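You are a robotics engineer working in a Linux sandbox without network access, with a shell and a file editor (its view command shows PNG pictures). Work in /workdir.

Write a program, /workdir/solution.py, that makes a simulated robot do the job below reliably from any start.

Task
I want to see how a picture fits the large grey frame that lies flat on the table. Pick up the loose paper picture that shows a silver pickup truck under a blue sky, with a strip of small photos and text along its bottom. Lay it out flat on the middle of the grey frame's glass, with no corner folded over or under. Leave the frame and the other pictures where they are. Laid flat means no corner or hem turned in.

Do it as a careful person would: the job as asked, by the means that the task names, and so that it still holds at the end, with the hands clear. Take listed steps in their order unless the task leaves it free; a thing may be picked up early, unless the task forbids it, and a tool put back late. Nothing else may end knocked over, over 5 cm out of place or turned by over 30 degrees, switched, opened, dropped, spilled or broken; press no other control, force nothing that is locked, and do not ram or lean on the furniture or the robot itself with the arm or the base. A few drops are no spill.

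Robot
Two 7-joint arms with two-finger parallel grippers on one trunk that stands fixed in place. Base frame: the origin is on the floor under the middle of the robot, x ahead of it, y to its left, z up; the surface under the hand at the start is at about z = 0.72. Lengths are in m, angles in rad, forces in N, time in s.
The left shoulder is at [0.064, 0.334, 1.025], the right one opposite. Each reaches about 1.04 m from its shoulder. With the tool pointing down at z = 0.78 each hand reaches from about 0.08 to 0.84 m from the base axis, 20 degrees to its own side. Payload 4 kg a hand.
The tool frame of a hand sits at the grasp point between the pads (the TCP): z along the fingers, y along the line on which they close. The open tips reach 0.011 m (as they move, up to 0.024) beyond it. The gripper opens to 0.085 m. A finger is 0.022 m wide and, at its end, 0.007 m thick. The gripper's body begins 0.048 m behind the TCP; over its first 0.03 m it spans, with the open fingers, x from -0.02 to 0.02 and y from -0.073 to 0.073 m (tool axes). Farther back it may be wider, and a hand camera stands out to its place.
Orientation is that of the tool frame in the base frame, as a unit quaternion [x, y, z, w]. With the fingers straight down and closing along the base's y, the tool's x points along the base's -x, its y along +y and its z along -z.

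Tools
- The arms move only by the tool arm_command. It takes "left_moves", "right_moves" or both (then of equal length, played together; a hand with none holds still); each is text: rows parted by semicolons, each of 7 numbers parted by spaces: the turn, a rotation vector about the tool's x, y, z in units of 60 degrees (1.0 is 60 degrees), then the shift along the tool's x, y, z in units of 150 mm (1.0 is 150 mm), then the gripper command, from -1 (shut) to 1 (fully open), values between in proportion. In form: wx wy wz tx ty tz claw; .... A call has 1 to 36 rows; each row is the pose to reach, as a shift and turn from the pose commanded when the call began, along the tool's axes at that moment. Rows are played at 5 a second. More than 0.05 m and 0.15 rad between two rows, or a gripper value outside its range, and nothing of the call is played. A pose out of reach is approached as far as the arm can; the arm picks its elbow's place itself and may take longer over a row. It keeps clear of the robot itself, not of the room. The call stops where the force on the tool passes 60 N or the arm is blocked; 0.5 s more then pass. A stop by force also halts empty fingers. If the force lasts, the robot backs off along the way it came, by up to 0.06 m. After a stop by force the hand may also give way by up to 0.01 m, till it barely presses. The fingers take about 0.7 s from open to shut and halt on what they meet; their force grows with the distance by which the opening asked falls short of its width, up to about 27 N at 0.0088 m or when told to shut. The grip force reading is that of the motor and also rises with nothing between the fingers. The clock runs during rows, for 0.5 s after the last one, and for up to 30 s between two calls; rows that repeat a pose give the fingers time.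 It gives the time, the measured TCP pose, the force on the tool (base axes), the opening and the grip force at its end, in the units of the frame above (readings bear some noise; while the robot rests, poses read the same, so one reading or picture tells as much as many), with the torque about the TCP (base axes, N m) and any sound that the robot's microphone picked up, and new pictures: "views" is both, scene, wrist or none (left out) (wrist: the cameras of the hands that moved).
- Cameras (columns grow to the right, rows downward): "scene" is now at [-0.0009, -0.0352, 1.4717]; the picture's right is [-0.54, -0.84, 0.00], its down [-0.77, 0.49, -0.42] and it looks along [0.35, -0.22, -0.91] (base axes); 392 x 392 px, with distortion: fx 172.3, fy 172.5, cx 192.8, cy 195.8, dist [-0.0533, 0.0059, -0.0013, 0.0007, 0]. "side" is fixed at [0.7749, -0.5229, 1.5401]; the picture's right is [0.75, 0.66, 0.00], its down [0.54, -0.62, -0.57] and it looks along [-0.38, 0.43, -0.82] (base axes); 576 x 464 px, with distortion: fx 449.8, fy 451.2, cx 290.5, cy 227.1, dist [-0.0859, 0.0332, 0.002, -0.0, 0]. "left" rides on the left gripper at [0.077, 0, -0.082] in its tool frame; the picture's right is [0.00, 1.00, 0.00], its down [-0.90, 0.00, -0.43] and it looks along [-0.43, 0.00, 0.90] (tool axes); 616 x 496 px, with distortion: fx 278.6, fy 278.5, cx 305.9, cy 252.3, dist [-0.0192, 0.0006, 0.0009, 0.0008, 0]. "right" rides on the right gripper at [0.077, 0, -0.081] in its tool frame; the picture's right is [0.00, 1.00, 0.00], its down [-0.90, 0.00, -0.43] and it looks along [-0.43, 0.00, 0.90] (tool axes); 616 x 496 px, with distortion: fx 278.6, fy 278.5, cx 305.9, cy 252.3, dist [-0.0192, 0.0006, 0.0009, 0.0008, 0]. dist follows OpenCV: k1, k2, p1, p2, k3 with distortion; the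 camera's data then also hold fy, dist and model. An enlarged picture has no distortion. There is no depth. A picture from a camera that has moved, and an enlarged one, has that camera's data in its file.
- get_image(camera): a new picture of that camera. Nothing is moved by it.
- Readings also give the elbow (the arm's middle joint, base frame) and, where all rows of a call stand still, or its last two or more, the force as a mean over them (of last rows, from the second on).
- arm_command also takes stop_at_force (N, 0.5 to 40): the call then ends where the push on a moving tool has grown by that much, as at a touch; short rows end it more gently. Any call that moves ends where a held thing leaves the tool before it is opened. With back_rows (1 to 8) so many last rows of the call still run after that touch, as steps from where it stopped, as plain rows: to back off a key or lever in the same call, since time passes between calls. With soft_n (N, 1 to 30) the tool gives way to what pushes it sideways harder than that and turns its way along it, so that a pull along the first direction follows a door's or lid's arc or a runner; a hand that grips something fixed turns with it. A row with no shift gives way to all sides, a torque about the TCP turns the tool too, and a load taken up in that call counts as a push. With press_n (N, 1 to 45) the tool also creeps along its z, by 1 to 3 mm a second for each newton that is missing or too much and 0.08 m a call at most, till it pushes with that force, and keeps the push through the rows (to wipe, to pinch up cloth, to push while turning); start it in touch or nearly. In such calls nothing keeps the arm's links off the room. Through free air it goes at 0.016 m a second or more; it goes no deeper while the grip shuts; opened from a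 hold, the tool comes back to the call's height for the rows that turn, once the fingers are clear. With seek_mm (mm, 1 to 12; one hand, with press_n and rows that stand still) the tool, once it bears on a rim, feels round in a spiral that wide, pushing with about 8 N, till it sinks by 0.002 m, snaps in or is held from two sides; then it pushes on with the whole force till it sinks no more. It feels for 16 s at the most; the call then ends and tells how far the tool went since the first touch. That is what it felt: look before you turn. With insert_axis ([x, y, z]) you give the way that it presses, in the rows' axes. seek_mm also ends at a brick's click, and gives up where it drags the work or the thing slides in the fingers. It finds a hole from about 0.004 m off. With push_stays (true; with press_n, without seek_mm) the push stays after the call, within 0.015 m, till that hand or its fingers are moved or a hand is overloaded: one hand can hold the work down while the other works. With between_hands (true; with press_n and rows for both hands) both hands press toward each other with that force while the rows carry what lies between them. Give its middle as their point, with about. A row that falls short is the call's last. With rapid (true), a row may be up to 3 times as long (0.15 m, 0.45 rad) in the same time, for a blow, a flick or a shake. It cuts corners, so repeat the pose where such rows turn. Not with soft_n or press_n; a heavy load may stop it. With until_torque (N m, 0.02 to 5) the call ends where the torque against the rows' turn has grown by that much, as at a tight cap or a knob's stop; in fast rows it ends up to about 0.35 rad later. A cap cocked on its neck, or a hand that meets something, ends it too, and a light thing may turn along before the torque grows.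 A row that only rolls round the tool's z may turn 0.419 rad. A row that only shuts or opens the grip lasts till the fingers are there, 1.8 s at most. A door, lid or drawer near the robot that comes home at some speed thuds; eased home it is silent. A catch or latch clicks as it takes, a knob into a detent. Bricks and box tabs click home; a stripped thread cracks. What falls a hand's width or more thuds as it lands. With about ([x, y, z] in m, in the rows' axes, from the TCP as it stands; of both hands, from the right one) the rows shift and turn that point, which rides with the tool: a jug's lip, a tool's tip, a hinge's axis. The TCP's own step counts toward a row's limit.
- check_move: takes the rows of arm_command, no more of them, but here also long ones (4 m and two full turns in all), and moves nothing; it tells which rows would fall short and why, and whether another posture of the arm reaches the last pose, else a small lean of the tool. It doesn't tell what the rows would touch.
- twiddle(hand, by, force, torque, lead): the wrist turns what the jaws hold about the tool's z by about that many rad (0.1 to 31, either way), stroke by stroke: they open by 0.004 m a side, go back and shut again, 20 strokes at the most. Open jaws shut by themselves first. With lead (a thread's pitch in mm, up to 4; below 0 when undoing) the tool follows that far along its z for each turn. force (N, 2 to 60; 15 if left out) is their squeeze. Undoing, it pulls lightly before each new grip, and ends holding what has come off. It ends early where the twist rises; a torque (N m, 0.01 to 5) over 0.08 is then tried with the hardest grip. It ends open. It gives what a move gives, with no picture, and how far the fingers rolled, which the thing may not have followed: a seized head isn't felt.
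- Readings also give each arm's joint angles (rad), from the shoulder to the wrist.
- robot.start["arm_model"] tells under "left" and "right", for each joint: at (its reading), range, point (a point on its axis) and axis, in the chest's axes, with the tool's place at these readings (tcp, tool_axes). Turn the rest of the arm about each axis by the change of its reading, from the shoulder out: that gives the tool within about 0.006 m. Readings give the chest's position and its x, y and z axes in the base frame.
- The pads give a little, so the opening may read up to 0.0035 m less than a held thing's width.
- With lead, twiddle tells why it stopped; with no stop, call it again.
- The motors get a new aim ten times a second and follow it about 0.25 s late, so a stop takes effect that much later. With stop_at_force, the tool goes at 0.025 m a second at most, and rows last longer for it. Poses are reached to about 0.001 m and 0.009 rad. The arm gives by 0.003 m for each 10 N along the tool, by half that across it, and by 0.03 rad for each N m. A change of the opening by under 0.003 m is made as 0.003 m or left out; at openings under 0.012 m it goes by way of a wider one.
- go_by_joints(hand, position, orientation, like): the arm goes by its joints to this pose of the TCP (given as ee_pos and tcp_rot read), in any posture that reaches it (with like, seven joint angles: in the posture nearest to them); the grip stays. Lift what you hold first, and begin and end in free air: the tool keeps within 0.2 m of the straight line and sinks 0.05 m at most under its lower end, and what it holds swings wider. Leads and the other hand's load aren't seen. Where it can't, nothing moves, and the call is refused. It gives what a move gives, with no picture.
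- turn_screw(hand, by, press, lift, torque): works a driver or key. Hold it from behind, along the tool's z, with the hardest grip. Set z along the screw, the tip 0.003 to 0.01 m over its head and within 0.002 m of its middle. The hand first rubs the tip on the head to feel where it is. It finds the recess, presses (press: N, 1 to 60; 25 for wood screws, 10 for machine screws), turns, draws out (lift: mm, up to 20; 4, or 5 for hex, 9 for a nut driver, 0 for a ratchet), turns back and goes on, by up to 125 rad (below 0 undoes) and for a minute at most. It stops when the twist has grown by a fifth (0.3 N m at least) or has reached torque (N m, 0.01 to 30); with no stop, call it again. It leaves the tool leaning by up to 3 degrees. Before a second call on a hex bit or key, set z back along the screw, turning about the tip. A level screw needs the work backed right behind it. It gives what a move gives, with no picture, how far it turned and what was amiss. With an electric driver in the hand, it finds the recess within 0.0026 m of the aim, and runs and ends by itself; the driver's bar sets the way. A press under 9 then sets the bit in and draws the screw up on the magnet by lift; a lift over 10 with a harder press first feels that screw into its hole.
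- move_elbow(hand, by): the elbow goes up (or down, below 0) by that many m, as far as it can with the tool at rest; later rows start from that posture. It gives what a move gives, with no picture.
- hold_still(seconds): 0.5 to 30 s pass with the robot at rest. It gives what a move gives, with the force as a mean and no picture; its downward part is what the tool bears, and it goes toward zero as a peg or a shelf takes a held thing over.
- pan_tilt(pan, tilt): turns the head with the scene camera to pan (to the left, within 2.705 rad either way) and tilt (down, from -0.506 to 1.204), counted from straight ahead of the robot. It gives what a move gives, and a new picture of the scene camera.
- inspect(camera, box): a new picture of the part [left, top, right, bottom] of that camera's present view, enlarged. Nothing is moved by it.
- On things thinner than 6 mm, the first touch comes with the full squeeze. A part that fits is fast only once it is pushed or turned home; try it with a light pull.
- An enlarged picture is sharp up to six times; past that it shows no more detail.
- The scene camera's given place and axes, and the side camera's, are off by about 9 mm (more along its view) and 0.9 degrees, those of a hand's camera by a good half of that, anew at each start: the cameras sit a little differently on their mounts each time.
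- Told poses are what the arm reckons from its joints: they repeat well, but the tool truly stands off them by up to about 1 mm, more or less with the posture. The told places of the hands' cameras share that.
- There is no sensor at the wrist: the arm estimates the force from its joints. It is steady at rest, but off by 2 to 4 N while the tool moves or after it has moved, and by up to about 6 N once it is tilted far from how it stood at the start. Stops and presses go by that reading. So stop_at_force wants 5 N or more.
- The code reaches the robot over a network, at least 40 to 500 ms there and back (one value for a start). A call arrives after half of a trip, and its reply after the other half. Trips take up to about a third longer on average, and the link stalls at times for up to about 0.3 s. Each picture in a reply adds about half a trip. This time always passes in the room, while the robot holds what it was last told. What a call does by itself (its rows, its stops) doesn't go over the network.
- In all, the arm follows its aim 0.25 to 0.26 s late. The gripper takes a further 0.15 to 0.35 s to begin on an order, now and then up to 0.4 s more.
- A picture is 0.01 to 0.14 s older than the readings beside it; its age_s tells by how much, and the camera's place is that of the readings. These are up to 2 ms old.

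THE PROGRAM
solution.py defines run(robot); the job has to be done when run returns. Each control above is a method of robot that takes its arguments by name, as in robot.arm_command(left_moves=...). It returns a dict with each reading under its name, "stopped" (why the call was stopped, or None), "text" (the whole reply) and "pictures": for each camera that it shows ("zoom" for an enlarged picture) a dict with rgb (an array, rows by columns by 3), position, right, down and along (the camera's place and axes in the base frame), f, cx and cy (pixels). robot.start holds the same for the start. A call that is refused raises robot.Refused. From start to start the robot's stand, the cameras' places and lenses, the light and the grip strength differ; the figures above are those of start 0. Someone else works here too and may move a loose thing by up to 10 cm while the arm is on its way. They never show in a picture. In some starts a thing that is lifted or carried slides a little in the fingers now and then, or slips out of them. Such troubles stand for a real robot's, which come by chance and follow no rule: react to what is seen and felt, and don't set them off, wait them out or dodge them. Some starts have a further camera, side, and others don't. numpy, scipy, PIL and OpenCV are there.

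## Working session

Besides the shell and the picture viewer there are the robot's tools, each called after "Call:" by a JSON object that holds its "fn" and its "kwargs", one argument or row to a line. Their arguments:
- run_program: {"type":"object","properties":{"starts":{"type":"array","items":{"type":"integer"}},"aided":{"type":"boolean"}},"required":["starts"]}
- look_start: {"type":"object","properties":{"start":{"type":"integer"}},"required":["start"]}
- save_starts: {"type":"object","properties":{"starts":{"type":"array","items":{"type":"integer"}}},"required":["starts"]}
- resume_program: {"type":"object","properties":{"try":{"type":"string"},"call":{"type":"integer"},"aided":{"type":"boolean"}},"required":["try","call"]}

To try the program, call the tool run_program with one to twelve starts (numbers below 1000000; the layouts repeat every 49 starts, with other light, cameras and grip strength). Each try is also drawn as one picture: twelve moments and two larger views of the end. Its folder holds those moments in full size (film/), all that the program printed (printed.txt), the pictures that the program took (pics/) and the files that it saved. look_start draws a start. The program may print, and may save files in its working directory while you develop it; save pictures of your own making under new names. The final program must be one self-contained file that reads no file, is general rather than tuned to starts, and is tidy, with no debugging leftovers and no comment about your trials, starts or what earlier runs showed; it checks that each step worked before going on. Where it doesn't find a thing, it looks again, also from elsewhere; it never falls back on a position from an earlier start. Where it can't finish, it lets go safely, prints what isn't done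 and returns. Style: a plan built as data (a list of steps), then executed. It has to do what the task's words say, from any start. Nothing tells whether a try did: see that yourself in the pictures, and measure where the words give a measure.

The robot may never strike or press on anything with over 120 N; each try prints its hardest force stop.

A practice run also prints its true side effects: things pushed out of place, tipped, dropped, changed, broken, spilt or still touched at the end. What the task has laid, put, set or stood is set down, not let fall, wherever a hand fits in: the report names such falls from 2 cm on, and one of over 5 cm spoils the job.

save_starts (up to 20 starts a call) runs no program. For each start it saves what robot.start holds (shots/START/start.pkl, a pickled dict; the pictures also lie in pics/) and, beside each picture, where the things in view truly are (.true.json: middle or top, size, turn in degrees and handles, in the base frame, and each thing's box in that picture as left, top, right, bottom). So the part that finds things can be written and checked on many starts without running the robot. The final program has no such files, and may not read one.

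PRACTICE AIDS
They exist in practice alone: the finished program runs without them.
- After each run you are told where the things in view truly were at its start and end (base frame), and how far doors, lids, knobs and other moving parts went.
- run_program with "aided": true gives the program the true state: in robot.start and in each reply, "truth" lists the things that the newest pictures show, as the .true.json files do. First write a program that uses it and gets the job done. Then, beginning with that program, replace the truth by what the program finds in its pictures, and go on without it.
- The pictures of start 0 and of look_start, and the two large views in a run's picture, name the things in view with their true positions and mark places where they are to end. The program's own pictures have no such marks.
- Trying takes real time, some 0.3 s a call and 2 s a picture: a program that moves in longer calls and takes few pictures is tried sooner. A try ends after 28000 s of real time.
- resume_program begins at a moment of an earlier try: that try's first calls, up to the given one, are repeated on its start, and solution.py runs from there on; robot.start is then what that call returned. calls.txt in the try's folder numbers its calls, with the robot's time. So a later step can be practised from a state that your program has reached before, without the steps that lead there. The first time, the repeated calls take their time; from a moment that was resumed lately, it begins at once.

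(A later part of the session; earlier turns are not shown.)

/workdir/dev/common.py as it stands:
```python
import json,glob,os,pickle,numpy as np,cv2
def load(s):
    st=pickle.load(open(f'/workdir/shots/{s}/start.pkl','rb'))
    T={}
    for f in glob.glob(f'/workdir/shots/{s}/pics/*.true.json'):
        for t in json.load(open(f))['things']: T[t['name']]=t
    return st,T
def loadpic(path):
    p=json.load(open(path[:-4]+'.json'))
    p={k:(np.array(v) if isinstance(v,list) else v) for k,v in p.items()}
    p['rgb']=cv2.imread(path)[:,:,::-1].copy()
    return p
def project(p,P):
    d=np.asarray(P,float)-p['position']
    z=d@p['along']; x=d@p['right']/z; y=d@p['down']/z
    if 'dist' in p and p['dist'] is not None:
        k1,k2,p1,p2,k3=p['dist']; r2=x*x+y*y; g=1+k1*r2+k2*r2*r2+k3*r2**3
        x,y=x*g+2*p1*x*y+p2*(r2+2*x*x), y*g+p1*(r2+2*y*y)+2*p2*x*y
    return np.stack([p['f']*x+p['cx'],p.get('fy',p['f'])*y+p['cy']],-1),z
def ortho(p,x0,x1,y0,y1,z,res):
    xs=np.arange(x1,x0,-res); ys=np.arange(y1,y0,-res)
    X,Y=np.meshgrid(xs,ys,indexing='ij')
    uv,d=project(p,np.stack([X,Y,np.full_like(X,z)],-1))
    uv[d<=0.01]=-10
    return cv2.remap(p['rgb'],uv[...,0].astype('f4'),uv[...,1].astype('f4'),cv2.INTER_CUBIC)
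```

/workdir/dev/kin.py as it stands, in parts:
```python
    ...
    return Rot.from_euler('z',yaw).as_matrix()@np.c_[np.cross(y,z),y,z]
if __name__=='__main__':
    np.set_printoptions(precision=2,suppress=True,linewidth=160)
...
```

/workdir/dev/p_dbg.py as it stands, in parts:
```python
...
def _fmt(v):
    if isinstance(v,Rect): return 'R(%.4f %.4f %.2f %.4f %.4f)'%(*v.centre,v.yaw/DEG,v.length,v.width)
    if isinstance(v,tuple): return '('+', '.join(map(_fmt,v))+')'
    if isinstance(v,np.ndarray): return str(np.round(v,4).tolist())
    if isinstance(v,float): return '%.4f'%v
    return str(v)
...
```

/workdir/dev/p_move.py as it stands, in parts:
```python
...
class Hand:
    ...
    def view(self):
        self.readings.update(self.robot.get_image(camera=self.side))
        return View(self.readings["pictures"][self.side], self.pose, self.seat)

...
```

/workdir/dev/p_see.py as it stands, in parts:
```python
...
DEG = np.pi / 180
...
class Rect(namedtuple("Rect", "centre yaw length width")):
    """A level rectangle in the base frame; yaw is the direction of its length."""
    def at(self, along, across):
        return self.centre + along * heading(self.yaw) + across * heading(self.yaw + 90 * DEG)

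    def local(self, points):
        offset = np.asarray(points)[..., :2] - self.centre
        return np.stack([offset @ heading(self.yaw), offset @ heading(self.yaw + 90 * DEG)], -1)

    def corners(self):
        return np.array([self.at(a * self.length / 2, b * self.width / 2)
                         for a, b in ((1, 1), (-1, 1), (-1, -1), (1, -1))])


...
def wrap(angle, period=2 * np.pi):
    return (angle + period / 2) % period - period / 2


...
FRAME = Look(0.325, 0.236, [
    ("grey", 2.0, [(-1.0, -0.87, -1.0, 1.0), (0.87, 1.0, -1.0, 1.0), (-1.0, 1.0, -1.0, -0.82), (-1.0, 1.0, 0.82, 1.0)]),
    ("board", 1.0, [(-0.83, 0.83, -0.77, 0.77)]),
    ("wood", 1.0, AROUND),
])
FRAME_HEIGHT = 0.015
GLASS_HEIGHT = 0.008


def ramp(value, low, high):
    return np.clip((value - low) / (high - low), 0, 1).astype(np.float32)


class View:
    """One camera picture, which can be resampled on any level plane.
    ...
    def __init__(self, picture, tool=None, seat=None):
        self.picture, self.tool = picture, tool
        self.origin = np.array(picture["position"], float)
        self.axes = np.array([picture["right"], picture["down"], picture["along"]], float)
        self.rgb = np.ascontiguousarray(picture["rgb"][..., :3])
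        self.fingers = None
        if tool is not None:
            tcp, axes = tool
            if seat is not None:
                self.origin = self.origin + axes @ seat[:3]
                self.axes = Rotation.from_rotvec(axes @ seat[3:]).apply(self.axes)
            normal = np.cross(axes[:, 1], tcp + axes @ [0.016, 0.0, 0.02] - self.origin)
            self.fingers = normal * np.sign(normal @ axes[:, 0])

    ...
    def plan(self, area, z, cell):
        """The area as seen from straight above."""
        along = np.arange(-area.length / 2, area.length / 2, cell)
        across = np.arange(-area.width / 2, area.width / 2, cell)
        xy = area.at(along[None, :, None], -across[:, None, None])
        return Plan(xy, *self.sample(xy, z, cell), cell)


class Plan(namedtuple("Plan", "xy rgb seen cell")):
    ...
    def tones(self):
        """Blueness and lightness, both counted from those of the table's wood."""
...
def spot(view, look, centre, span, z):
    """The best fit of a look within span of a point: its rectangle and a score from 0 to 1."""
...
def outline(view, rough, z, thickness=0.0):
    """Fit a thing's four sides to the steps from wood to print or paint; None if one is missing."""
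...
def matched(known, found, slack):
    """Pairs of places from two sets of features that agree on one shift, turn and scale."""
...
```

View /workdir/dev/o.png

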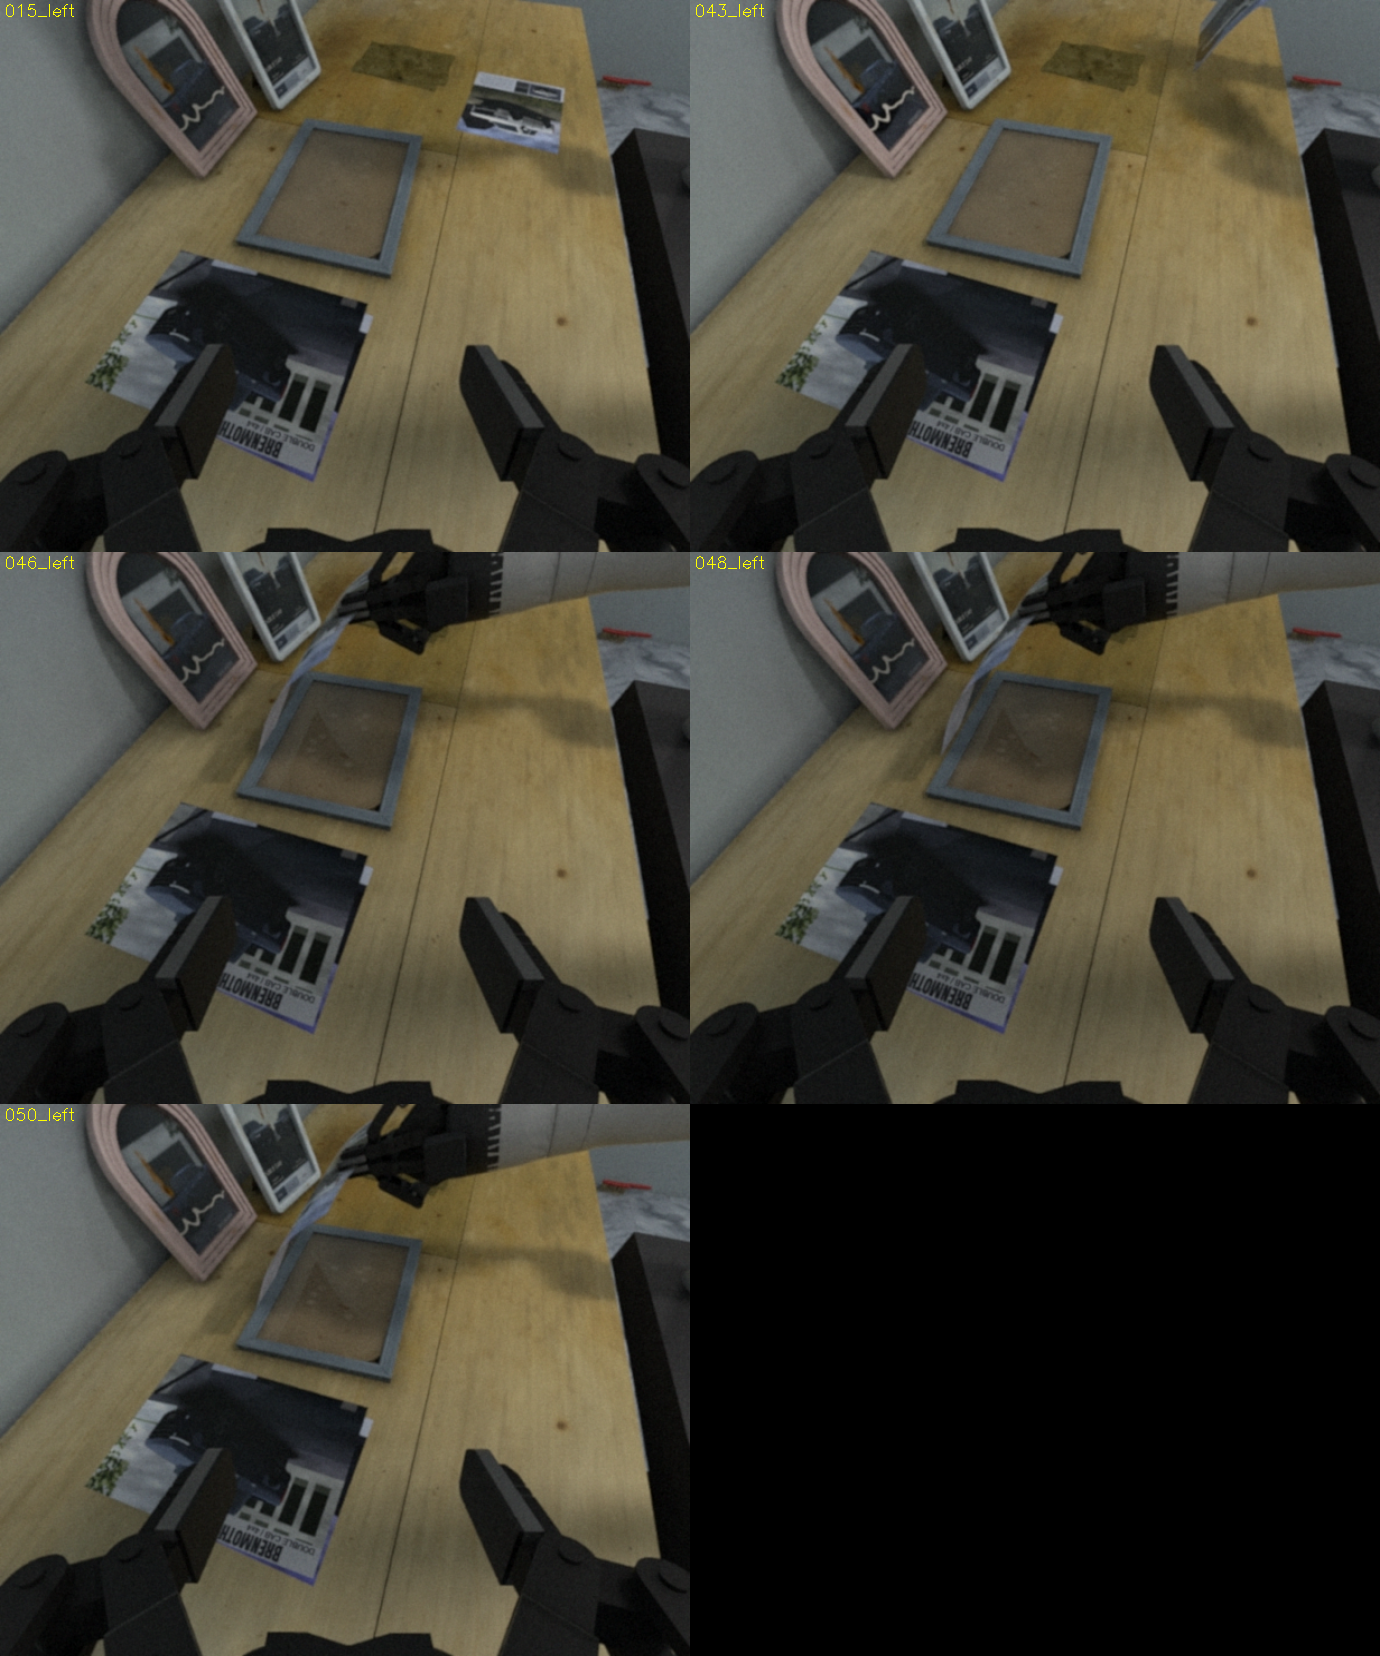

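```bash
cd /workdir/dev && cat > vw.py <<'E'
import sys,glob,re
from common import loadpic
from p_see import *
def V(f,seat=None):
    p=loadpic(f); A=np.c_[p['right'],p['down'],p['along']]
    if 'scene' in f or 'side' in f: return View(p)
    M=np.array([[0,1,0],[-0.902,0,-0.431],[-0.431,0,0.902]]).T
    R=A@np.linalg.inv(M); tcp=p['position']-R@[0.077,0,-0.081]
    return View(p,(tcp,R),seat)
def seat_of(run):
    return np.array(eval(re.findall(r'calibrate (\[.*\])',open(run+'/log.txt').read())[0]))
def F(v): return None if v is None else 'R(%.4f %.4f %.2f %.4f %.4f)'%(*v.centre,v.yaw/DEG,v.length,v.width)
P=[(0.38,-0.45),(0.43,-0.5),(0.38,-0.5),(0.48,-0.45),(0.43,-0.4),(0.43,-0.45)]
def frame_of(run):
    s=int(run.split('start')[-1]); return np.add(P[s%49%6],(0.275,0.35))
if __name__=='__main__':
    ims=[]
    for run in sys.argv[1:]:
        v=V(sorted(glob.glob(run+'/pics/*right.png'))[-1],seat_of(run))
        c=0.0006 if len(sys.argv)<4 else 0.0011
        pl=v.plan(Rect(frame_of(run),93*DEG,0.38,0.28),0.731,c); im=np.ascontiguousarray((pl.rgb*pl.seen[...,None])[:,:,::-1])
        im=(255*np.clip(im/np.percentile(im,99.5),0,1)**0.8).astype('u1')
        cv2.putText(im,run.split('/')[-1],(4,14),0,0.5,(0,255,255),1); ims.append(im)
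    n=min(len(ims),2 if len(sys.argv)<4 else 4)
    while len(ims)%n: ims.append(ims[0]*0)
    cv2.imwrite('/workdir/dev/o.png',np.vstack([np.hstack(ims[i:i+n]) for i in range(0,len(ims),n)]))
E
python3 vw.py ../runs/012_start6 ../runs/012_start7; tail -22 ../runs/012_start7/log.txt | cut -c1-200;  tail -9 ../runs/012_start6/log.txt | cut -c1-200
```

```text
       spot (R(0.7155 -0.1592 -88.00 0.3250 0.2360), 0.8559)
       outline R(0.7210 -0.1642 -86.72 0.3299 0.2507)
    > right 1 {} t 78.9 [0.6867, -0.1503, 0.9249] err 0.0010 F [-2.1, 1.5, -0.1] w 0.0016 q [0.27, 0.8, -0.26, 2.12, -0.48, -1.12, -1.28] 
       spot (R(0.7153 -0.1584 -88.00 0.3250 0.2360), 0.8518)
       outline R(0.7246 -0.1640 -86.70 0.3299 0.2579)
== carry it to the frame t 78.9
    > right 23 {} t 84.8 [0.6221, -0.1545, 0.7619] err 0.0011 F [0.8, 1.5, -0.1] w 0.0016 q [0.28, 1.03, -0.28, 2.15, -0.51, -1.08, -1.33] 
== lay it on the glass t 84.8
    > right 2 {} t 86.2 [0.6225, -0.1534, 0.762] err 0.0012 F [0.6, 0.7, 0.0] w 0.0156 q [0.28, 1.03, -0.28, 2.15, -0.51, -1.08, -1.33] 
    > right 9 {} t 88.6 [0.577, -0.1557, 0.7636] err 0.0014 F [2.0, -0.5, -0.8] w 0.0156 q [0.32, 1.04, -0.3, 2.28, -0.52, -1.21, -1.39] 
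    > right 4 {} t 89.9 [0.5778, -0.1555, 0.8414] err 0.0006 F [0.5, 1.1, -1.1] w 0.0156 q [0.29, 0.67, -0.28, 2.2, -0.8, -0.65, -1.1] 
== let go t 89.9
    > right 2 {} t 90.9 [0.5784, -0.1558, 0.8908] err 0.0010 F [0.3, 0.4, -1.1] w 0.0156 q [0.34, 0.52, -0.22, 2.18, -0.96, -0.5, -0.94] 
    > right 2 {} t 92.9 [0.5787, -0.156, 0.8897] err 0.0012 F [1.2, 1.3, -0.7] w 0.0852 q [0.34, 0.52, -0.22, 2.18, -0.96, -0.5, -0.94] 
    > right 3 {} t 94.4 [0.5784, -0.1563, 0.99] err 0.0004 F [0.2, 0.4, 1.2] w 0.0852 q [0.43, 0.28, -0.08, 2.06, -1.74, -0.34, -0.14] 
    > right 7 {} t 105.2 [0.6844, -0.1645, 1.06] err 0.0009 F [-0.3, 0.4, 0.0] w 0.0852 q [0.5, 0.83, 0.85, 0.7, -0.68, 1.65, -2.6] 
       find R(0.7072 -0.1498 92.74 0.2567 0.1939)
       outline R(0.7052 -0.1499 -86.95 0.3227 0.2348)
       corners True
== centre it t 105.2
    > right 7 {} t 108.4 [0.5017, -0.3, 0.9898] err 0.0017 F [0.3, 2.3, 1.1] w 0.0852 q [0.78, 0.53, 1.12, 1.62, -0.5, 1.3, -2.72] 
== clear the hands t 108.4
    > right 2 {} t 92.7 [0.5219, -0.1071, 0.8899] err 0.0003 F [1.2, -0.6, 1.5] w 0.0852 q [0.56, 0.5, -0.2, 2.24, -1.13, -0.6, -0.96] 
    > right 3 {} t 94.1 [0.5217, -0.1063, 0.9901] err 0.0008 F [1.0, -0.6, 1.7] w 0.0852 q [0.52, 0.26, -0.23, 2.11, -1.75, -0.52, -0.28] 
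    > right 8 {} t 104.3 [0.6438, -0.1087, 1.0561] err 0.0005 F [0.6, 0.3, 1.9] w 0.0852 q [0.63, 0.8, 0.84, 0.77, -0.63, 1.66, -2.59] 
       find R(0.6528 -0.1006 93.26 0.2556 0.1935)
       outline R(0.6553 -0.1001 -86.83 0.3219 0.2339)
       corners True
== centre it t 104.3
    > right 8 {} t 107.2 [0.4999, -0.3006, 0.9901] err 0.0006 F [0.3, -0.1, 1.4] w 0.0852 q [0.78, 0.53, 1.11, 1.62, -0.49, 1.3, -2.72] 
== clear the hands t 107.2
```

View /workdir/dev/o.png

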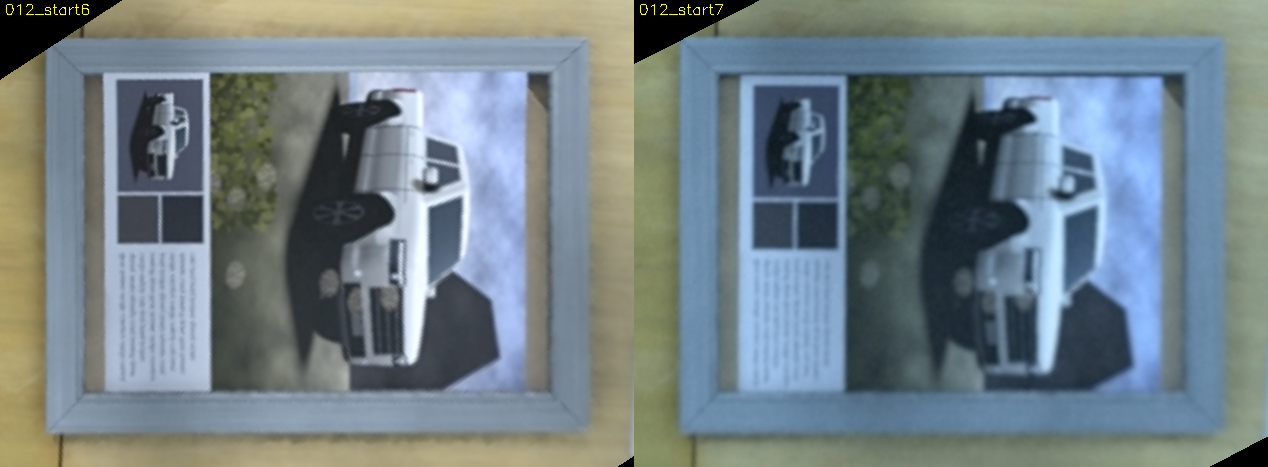

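```bash
cd /workdir/dev && ls -la && ls ../runs && sed -n '/^def outline/,/^def matched/p' p_see.py
```

```text
total 12004
drwxr-xr-x 2 agent agent    4096 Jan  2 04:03 .
drwxr-xr-x 7 agent agent    4096 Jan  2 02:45 ..
-rw-r--r-- 1 agent agent    1334 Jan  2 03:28 a.txt
-rw-r--r-- 1 agent agent    1405 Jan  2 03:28 b.txt
-rwxr-xr-x 1 agent agent     155 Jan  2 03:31 build.sh
-rw-r--r-- 1 agent agent    1135 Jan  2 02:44 common.py
-rw-r--r-- 1 agent agent     979 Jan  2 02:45 e1.py
-rw-r--r-- 1 agent agent     851 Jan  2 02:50 e2.py
-rw-r--r-- 1 agent agent     869 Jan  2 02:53 e3.py
-rw-r--r-- 1 agent agent    1578 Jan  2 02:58 e4.py
-rw-r--r-- 1 agent agent     430 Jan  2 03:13 e5.py
-rw-r--r-- 1 agent agent    1343 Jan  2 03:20 e6.py
-rw-r--r-- 1 agent agent    1666 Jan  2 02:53 kin.py
-rw-r--r-- 1 agent agent    3131 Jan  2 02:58 lib.py
-rw-r--r-- 1 agent agent 3689718 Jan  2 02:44 m_right.png
-rw-r--r-- 1 agent agent 3658783 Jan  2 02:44 m_scene.png
-rw-r--r-- 1 agent agent 4075197 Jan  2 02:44 m_side.png
-rw-r--r-- 1 agent agent  718740 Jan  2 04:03 o.png
-rw-r--r-- 1 agent agent    1500 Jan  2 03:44 p_dbg.py
-rw-r--r-- 1 agent agent   16495 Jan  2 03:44 p_job.py
-rw-r--r-- 1 agent agent    6803 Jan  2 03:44 p_move.py
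-rw-r--r-- 1 agent agent   15881 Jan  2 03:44 p_see.py
-rw-r--r-- 1 agent agent     796 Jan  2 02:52 sheet.py
-rw-r--r-- 1 agent agent    1821 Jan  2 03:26 stats.py
-rw-r--r-- 1 agent agent     963 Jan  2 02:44 summ.py
-rw-r--r-- 1 agent agent     811 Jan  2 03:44 t_kin.py
-rw-r--r-- 1 agent agent     978 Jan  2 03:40 t_out.py
-rw-r--r-- 1 agent agent    1064 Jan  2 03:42 t_out2.py
-rw-r--r-- 1 agent agent     529 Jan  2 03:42 t_out3.py
-rw-r--r-- 1 agent agent    1083 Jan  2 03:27 t_spot.py
-rw-r--r-- 1 agent agent    1409 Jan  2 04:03 vw.py
002_start1
005_start0
006_start0
007_start0
008_start0
009_start0
010_start0
011_start2
011_start3
012_start3
012_start4
012_start5
012_start6
012_start7
012_start8
def outline(view, rough, z, thickness=0.0):
    """Fit a thing's four sides to the steps from wood to print or paint; None if one is missing."""
    cell, rect = 0.001, rough
    for slack in (0.024, 0.006):
        plan = view.plan(rect._replace(length=rect.length + 2 * slack, width=rect.width + 2 * slack), z, cell)
        cover = ramp(plan.tones()[0], 0.0, 0.5)
        clear = cv2.erode(plan.seen.astype(np.uint8), np.ones((7, 7), np.uint8))
        band, points = int(2 * slack / cell), []
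        for quarter in range(4):
            strip, seen, xy = (np.rot90(image, quarter)[:band, band:-band] for image in (cover, clear, plan.xy))
            rise = np.gradient(cv2.GaussianBlur(strip, (0, 0), sigmaX=3.0, sigmaY=1.0), axis=0) * seen
            for column in range(0, strip.shape[1], 5):
                peak = int(np.argmax(rise[2:-2, column])) + 2
                if rise[peak, column] > 0.05:
                    near = np.maximum(rise[peak - 2:peak + 3, column], 0)
                    points.append([quarter, *near @ xy[peak - 2:peak + 3, column] / near.sum()])
        points = np.reshape(points, (-1, 3))
        sides, places = points[:, 0].astype(int), points[:, 1:]

        def gaps(x):
            along, across = Rect(x[:2], *x[2:]).local(places).T
            return np.choose(sides, [across - x[4] / 2, along - x[3] / 2, -across - x[4] / 2, -along - x[3] / 2])

        if np.bincount(sides, minlength=4).min() < 6:
            return None
        x = np.r_[rect.centre, rect[1:]]
        for scale in (slack / 4, 0.001):
            x = least_squares(gaps, x, loss="cauchy", f_scale=scale).x
        if np.bincount(sides[np.abs(gaps(x)) < 0.002], minlength=4).min() < 6:
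            return None
        rect = Rect(x[:2], *x[2:])
    eye, half = rect.local(view.origin), np.array([rect.length, rect.width]) / 2
    walls = (eye - np.clip(eye, -half, half)) * thickness / (view.origin[2] - z)
    rect = Rect(rect.at(*-walls / 2), rect.yaw, *2 * half - np.abs(walls))
    return rect if max(abs(rect.length - rough.length), abs(rect.width - rough.width)) < 0.025 else None


def matched(known, found, slack):
```

```bash
cd /workdir/dev && python3 - <<'E'
s=open('p_see.py').read()
a=s.index('def outline('); b=s.index('def matched(')
new='''def outline(view, rough, z, thickness=0.0, used=(0, 1, 2, 3)):
    """Fit a thing's sides to the steps from wood to print or paint; None if one is missing.

    The sides count from the left one (0) by way of the front (1) to the right (2) and back (3).
    """
    cell, rect = 0.001, rough
    for slack in (0.024, 0.006):
        plan = view.plan(rect._replace(length=rect.length + 2 * slack, width=rect.width + 2 * slack), z, cell)
        cover = ramp(plan.tones()[0], 0.0, 0.5)
        clear = cv2.erode(plan.seen.astype(np.uint8), np.ones((7, 7), np.uint8))
        band, points = int(2 * slack / cell), []
        for side in used:
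            strip, seen, xy = (np.rot90(image, side)[:band, band:-band] for image in (cover, clear, plan.xy))
            rise = np.gradient(cv2.GaussianBlur(strip, (0, 0), sigmaX=3.0, sigmaY=1.0), axis=0) * seen
            for column in range(0, strip.shape[1], 5):
                peak = int(np.argmax(rise[2:-2, column])) + 2
                if rise[peak, column] > 0.05:
                    near = np.maximum(rise[peak - 2:peak + 3, column], 0)
                    points.append([side, *near @ xy[peak - 2:peak + 3, column] / near.sum()])
        points = np.reshape(points, (-1, 3))
        sides, places = points[:, 0].astype(int), points[:, 1:]

        def gaps(x):
            along, across = Rect(x[:2], *x[2:]).local(places).T
            return np.choose(sides, [across - x[4] / 2, along - x[3] / 2, -across - x[4] / 2, -along - x[3] / 2])

        fit = np.r_[rect.centre, rect[1:]]
        for scale in (slack / 4, 0.001):
            fit = least_squares(lambda x: np.r_[gaps(x), 0.1 * (x[3:] - rough[2:])], fit, loss="cauchy", f_scale=scale).x
        if min(np.sum(np.abs(gaps(fit)[sides == side]) < 0.002) for side in used) < 6:
            return None
        rect = Rect(fit[:2], *fit[2:])
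    eye, half = rect.local(view.origin), np.array([rect.length, rect.width]) / 2
    walls = (eye - np.clip(eye, -half, half)) * thickness / (view.origin[2] - z)
    rect = Rect(rect.at(*-walls / 2), rect.yaw, *2 * half - np.abs(walls))
    return rect if np.abs(np.subtract(rect[2:], rough[2:])).max() < 0.025 else None


'''
s=s[:a]+new+s[b:]
s=s.replace('''    def corners(self):
        return np.array([self.at(a * self.length / 2, b * self.width / 2)
                         for a, b in ((1, 1), (-1, 1), (-1, -1), (1, -1))])
''','''    def depth(self, points):
        """How far inside it the points lie; below 0 outside."""
        return (np.array([self.length, self.width]) / 2 - np.abs(self.local(points))).min(-1)
''')
s=s.replace("GLASS_HEIGHT = 0.008\n","GLASS_HEIGHT = 0.008\nRIM_WIDTH = 0.023\n")
open('p_see.py','w').write(s)
E
cat > t_left.py <<'E'
from vw import *
for run in sorted(glob.glob('../runs/012*')):
    print(run)
    fs=sorted(glob.glob(run+'/pics/*left.png'))[1:6]
    for f in fs:
        v=V(f); r,sc=spot(v,FRAME,frame_of(run),0.14,0.735)
        r=r._replace(yaw=90*DEG+wrap(r.yaw-90*DEG,np.pi))
        print('  ',f[-12:],'%.2f'%sc,F(r),F(outline(v,r,0.735,0.015,(0,1,3))))
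for run in ('../runs/012_start6','../runs/012_start7'):
    v=V(sorted(glob.glob(run+'/pics/*right.png'))[-1],seat_of(run)); r,sc=spot(v,FRAME,frame_of(run),0.14,0.735); print(F(r),sc,F(outline(v,r,0.735,0.015)))
E
python3 t_left.py
```

```text
../runs/012_start3
   015_left.png 0.93 R(0.7553 -0.1003 92.00 0.3250 0.2360) R(0.7565 -0.1068 93.37 0.3253 0.2360)
   043_left.png 0.92 R(0.7553 -0.1003 92.00 0.3250 0.2360) R(0.7564 -0.1070 93.40 0.3265 0.2360)
   046_left.png 0.83 R(0.7553 -0.1003 92.00 0.3250 0.2360) R(0.7568 -0.1063 93.39 0.3243 0.2360)
   048_left.png 0.84 R(0.7553 -0.1003 92.00 0.3250 0.2360) R(0.7568 -0.1065 93.44 0.3245 0.2360)
   050_left.png 0.84 R(0.7613 -0.1003 96.00 0.3250 0.2360) R(0.7568 -0.1066 93.36 0.3249 0.2360)
../runs/012_start4
   015_left.png 0.87 R(0.7053 -0.0443 92.00 0.3250 0.2360) R(0.7089 -0.0480 92.99 0.3146 0.2358)
   043_left.png 0.85 R(0.7053 -0.0443 92.00 0.3250 0.2360) R(0.7090 -0.0479 93.02 0.3148 0.2358)
   046_left.png 0.83 R(0.7053 -0.0443 96.00 0.3250 0.2360) R(0.7091 -0.0480 92.98 0.3144 0.2358)
   048_left.png 0.81 R(0.7053 -0.0443 92.00 0.3250 0.2360) R(0.7091 -0.0480 93.03 0.3142 0.2358)
   050_left.png 0.82 R(0.7053 -0.0443 92.00 0.3250 0.2360) R(0.7092 -0.0480 93.05 0.3145 0.2358)
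../runs/012_start5
   015_left.png 0.90 R(0.7053 -0.0943 92.00 0.3250 0.2360) R(0.7078 -0.0969 92.67 0.3159 0.2357)
   043_left.png 0.90 R(0.7053 -0.0943 92.00 0.3250 0.2360) R(0.7080 -0.0970 92.76 0.3165 0.2357)
   046_left.png 0.84 R(0.7053 -0.0943 92.00 0.3250 0.2360) R(0.7083 -0.0967 92.71 0.3150 0.2357)
   048_left.png 0.82 R(0.7053 -0.0943 92.00 0.3250 0.2360) R(0.7081 -0.0968 92.71 0.3153 0.2357)
   050_left.png 0.84 R(0.7053 -0.0943 92.00 0.3250 0.2360) R(0.7082 -0.0966 92.70 0.3150 0.2357)
../runs/012_start6
   015_left.png 0.92 R(0.6613 -0.1063 92.00 0.3250 0.2360) R(0.6587 -0.1091 92.99 0.3280 0.2360)
   043_left.png 0.92 R(0.6613 -0.1063 92.00 0.3250 0.2360) R(0.6587 -0.1093 93.00 0.3287 0.2360)
   046_left.png 0.86 R(0.6613 -0.1063 92.00 0.3250 0.2360) R(0.6591 -0.1087 92.99 0.3266 0.2360)
../runs/012_start7
   015_left.png 0.91 R(0.7113 -0.1563 92.00 0.3250 0.2360) R(0.7133 -0.1652 93.24 0.3308 0.2360)
   043_left.png 0.90 R(0.7113 -0.1563 92.00 0.3250 0.2360) R(0.7133 -0.1652 93.30 0.3317 0.2360)
   046_left.png 0.84 R(0.7113 -0.1563 92.00 0.3250 0.2360) R(0.7137 -0.1646 93.25 0.3296 0.2360)
   048_left.png 0.83 R(0.7113 -0.1563 92.00 0.3250 0.2360) R(0.7136 -0.1647 93.24 0.3296 0.2360)
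../runs/012_start8
   015_left.png 0.90 R(0.6493 -0.1443 92.00 0.3250 0.2360) R(0.6497 -0.1472 92.91 0.3151 0.2360)
   043_left.png 0.90 R(0.6493 -0.1443 92.00 0.3250 0.2360) R(0.6498 -0.1475 92.98 0.3159 0.2360)
   046_left.png 0.87 R(0.6493 -0.1443 92.00 0.3250 0.2360) R(0.6503 -0.1467 92.90 0.3138 0.2360)
   048_left.png 0.84 R(0.6493 -0.1443 92.00 0.3250 0.2360) R(0.6501 -0.1469 92.92 0.3140 0.2360)
   050_left.png 0.87 R(0.6493 -0.1443 92.00 0.3250 0.2360) R(0.6503 -0.1469 92.87 0.3140 0.2360)
R(0.6553 -0.1003 -88.00 0.3250 0.2360) 0.5832446813583374 R(0.6552 -0.1001 -86.81 0.3221 0.2339)
R(0.7053 -0.1503 -88.00 0.3250 0.2360) 0.5886203646659851 R(0.7051 -0.1499 -86.95 0.3227 0.2347)
```

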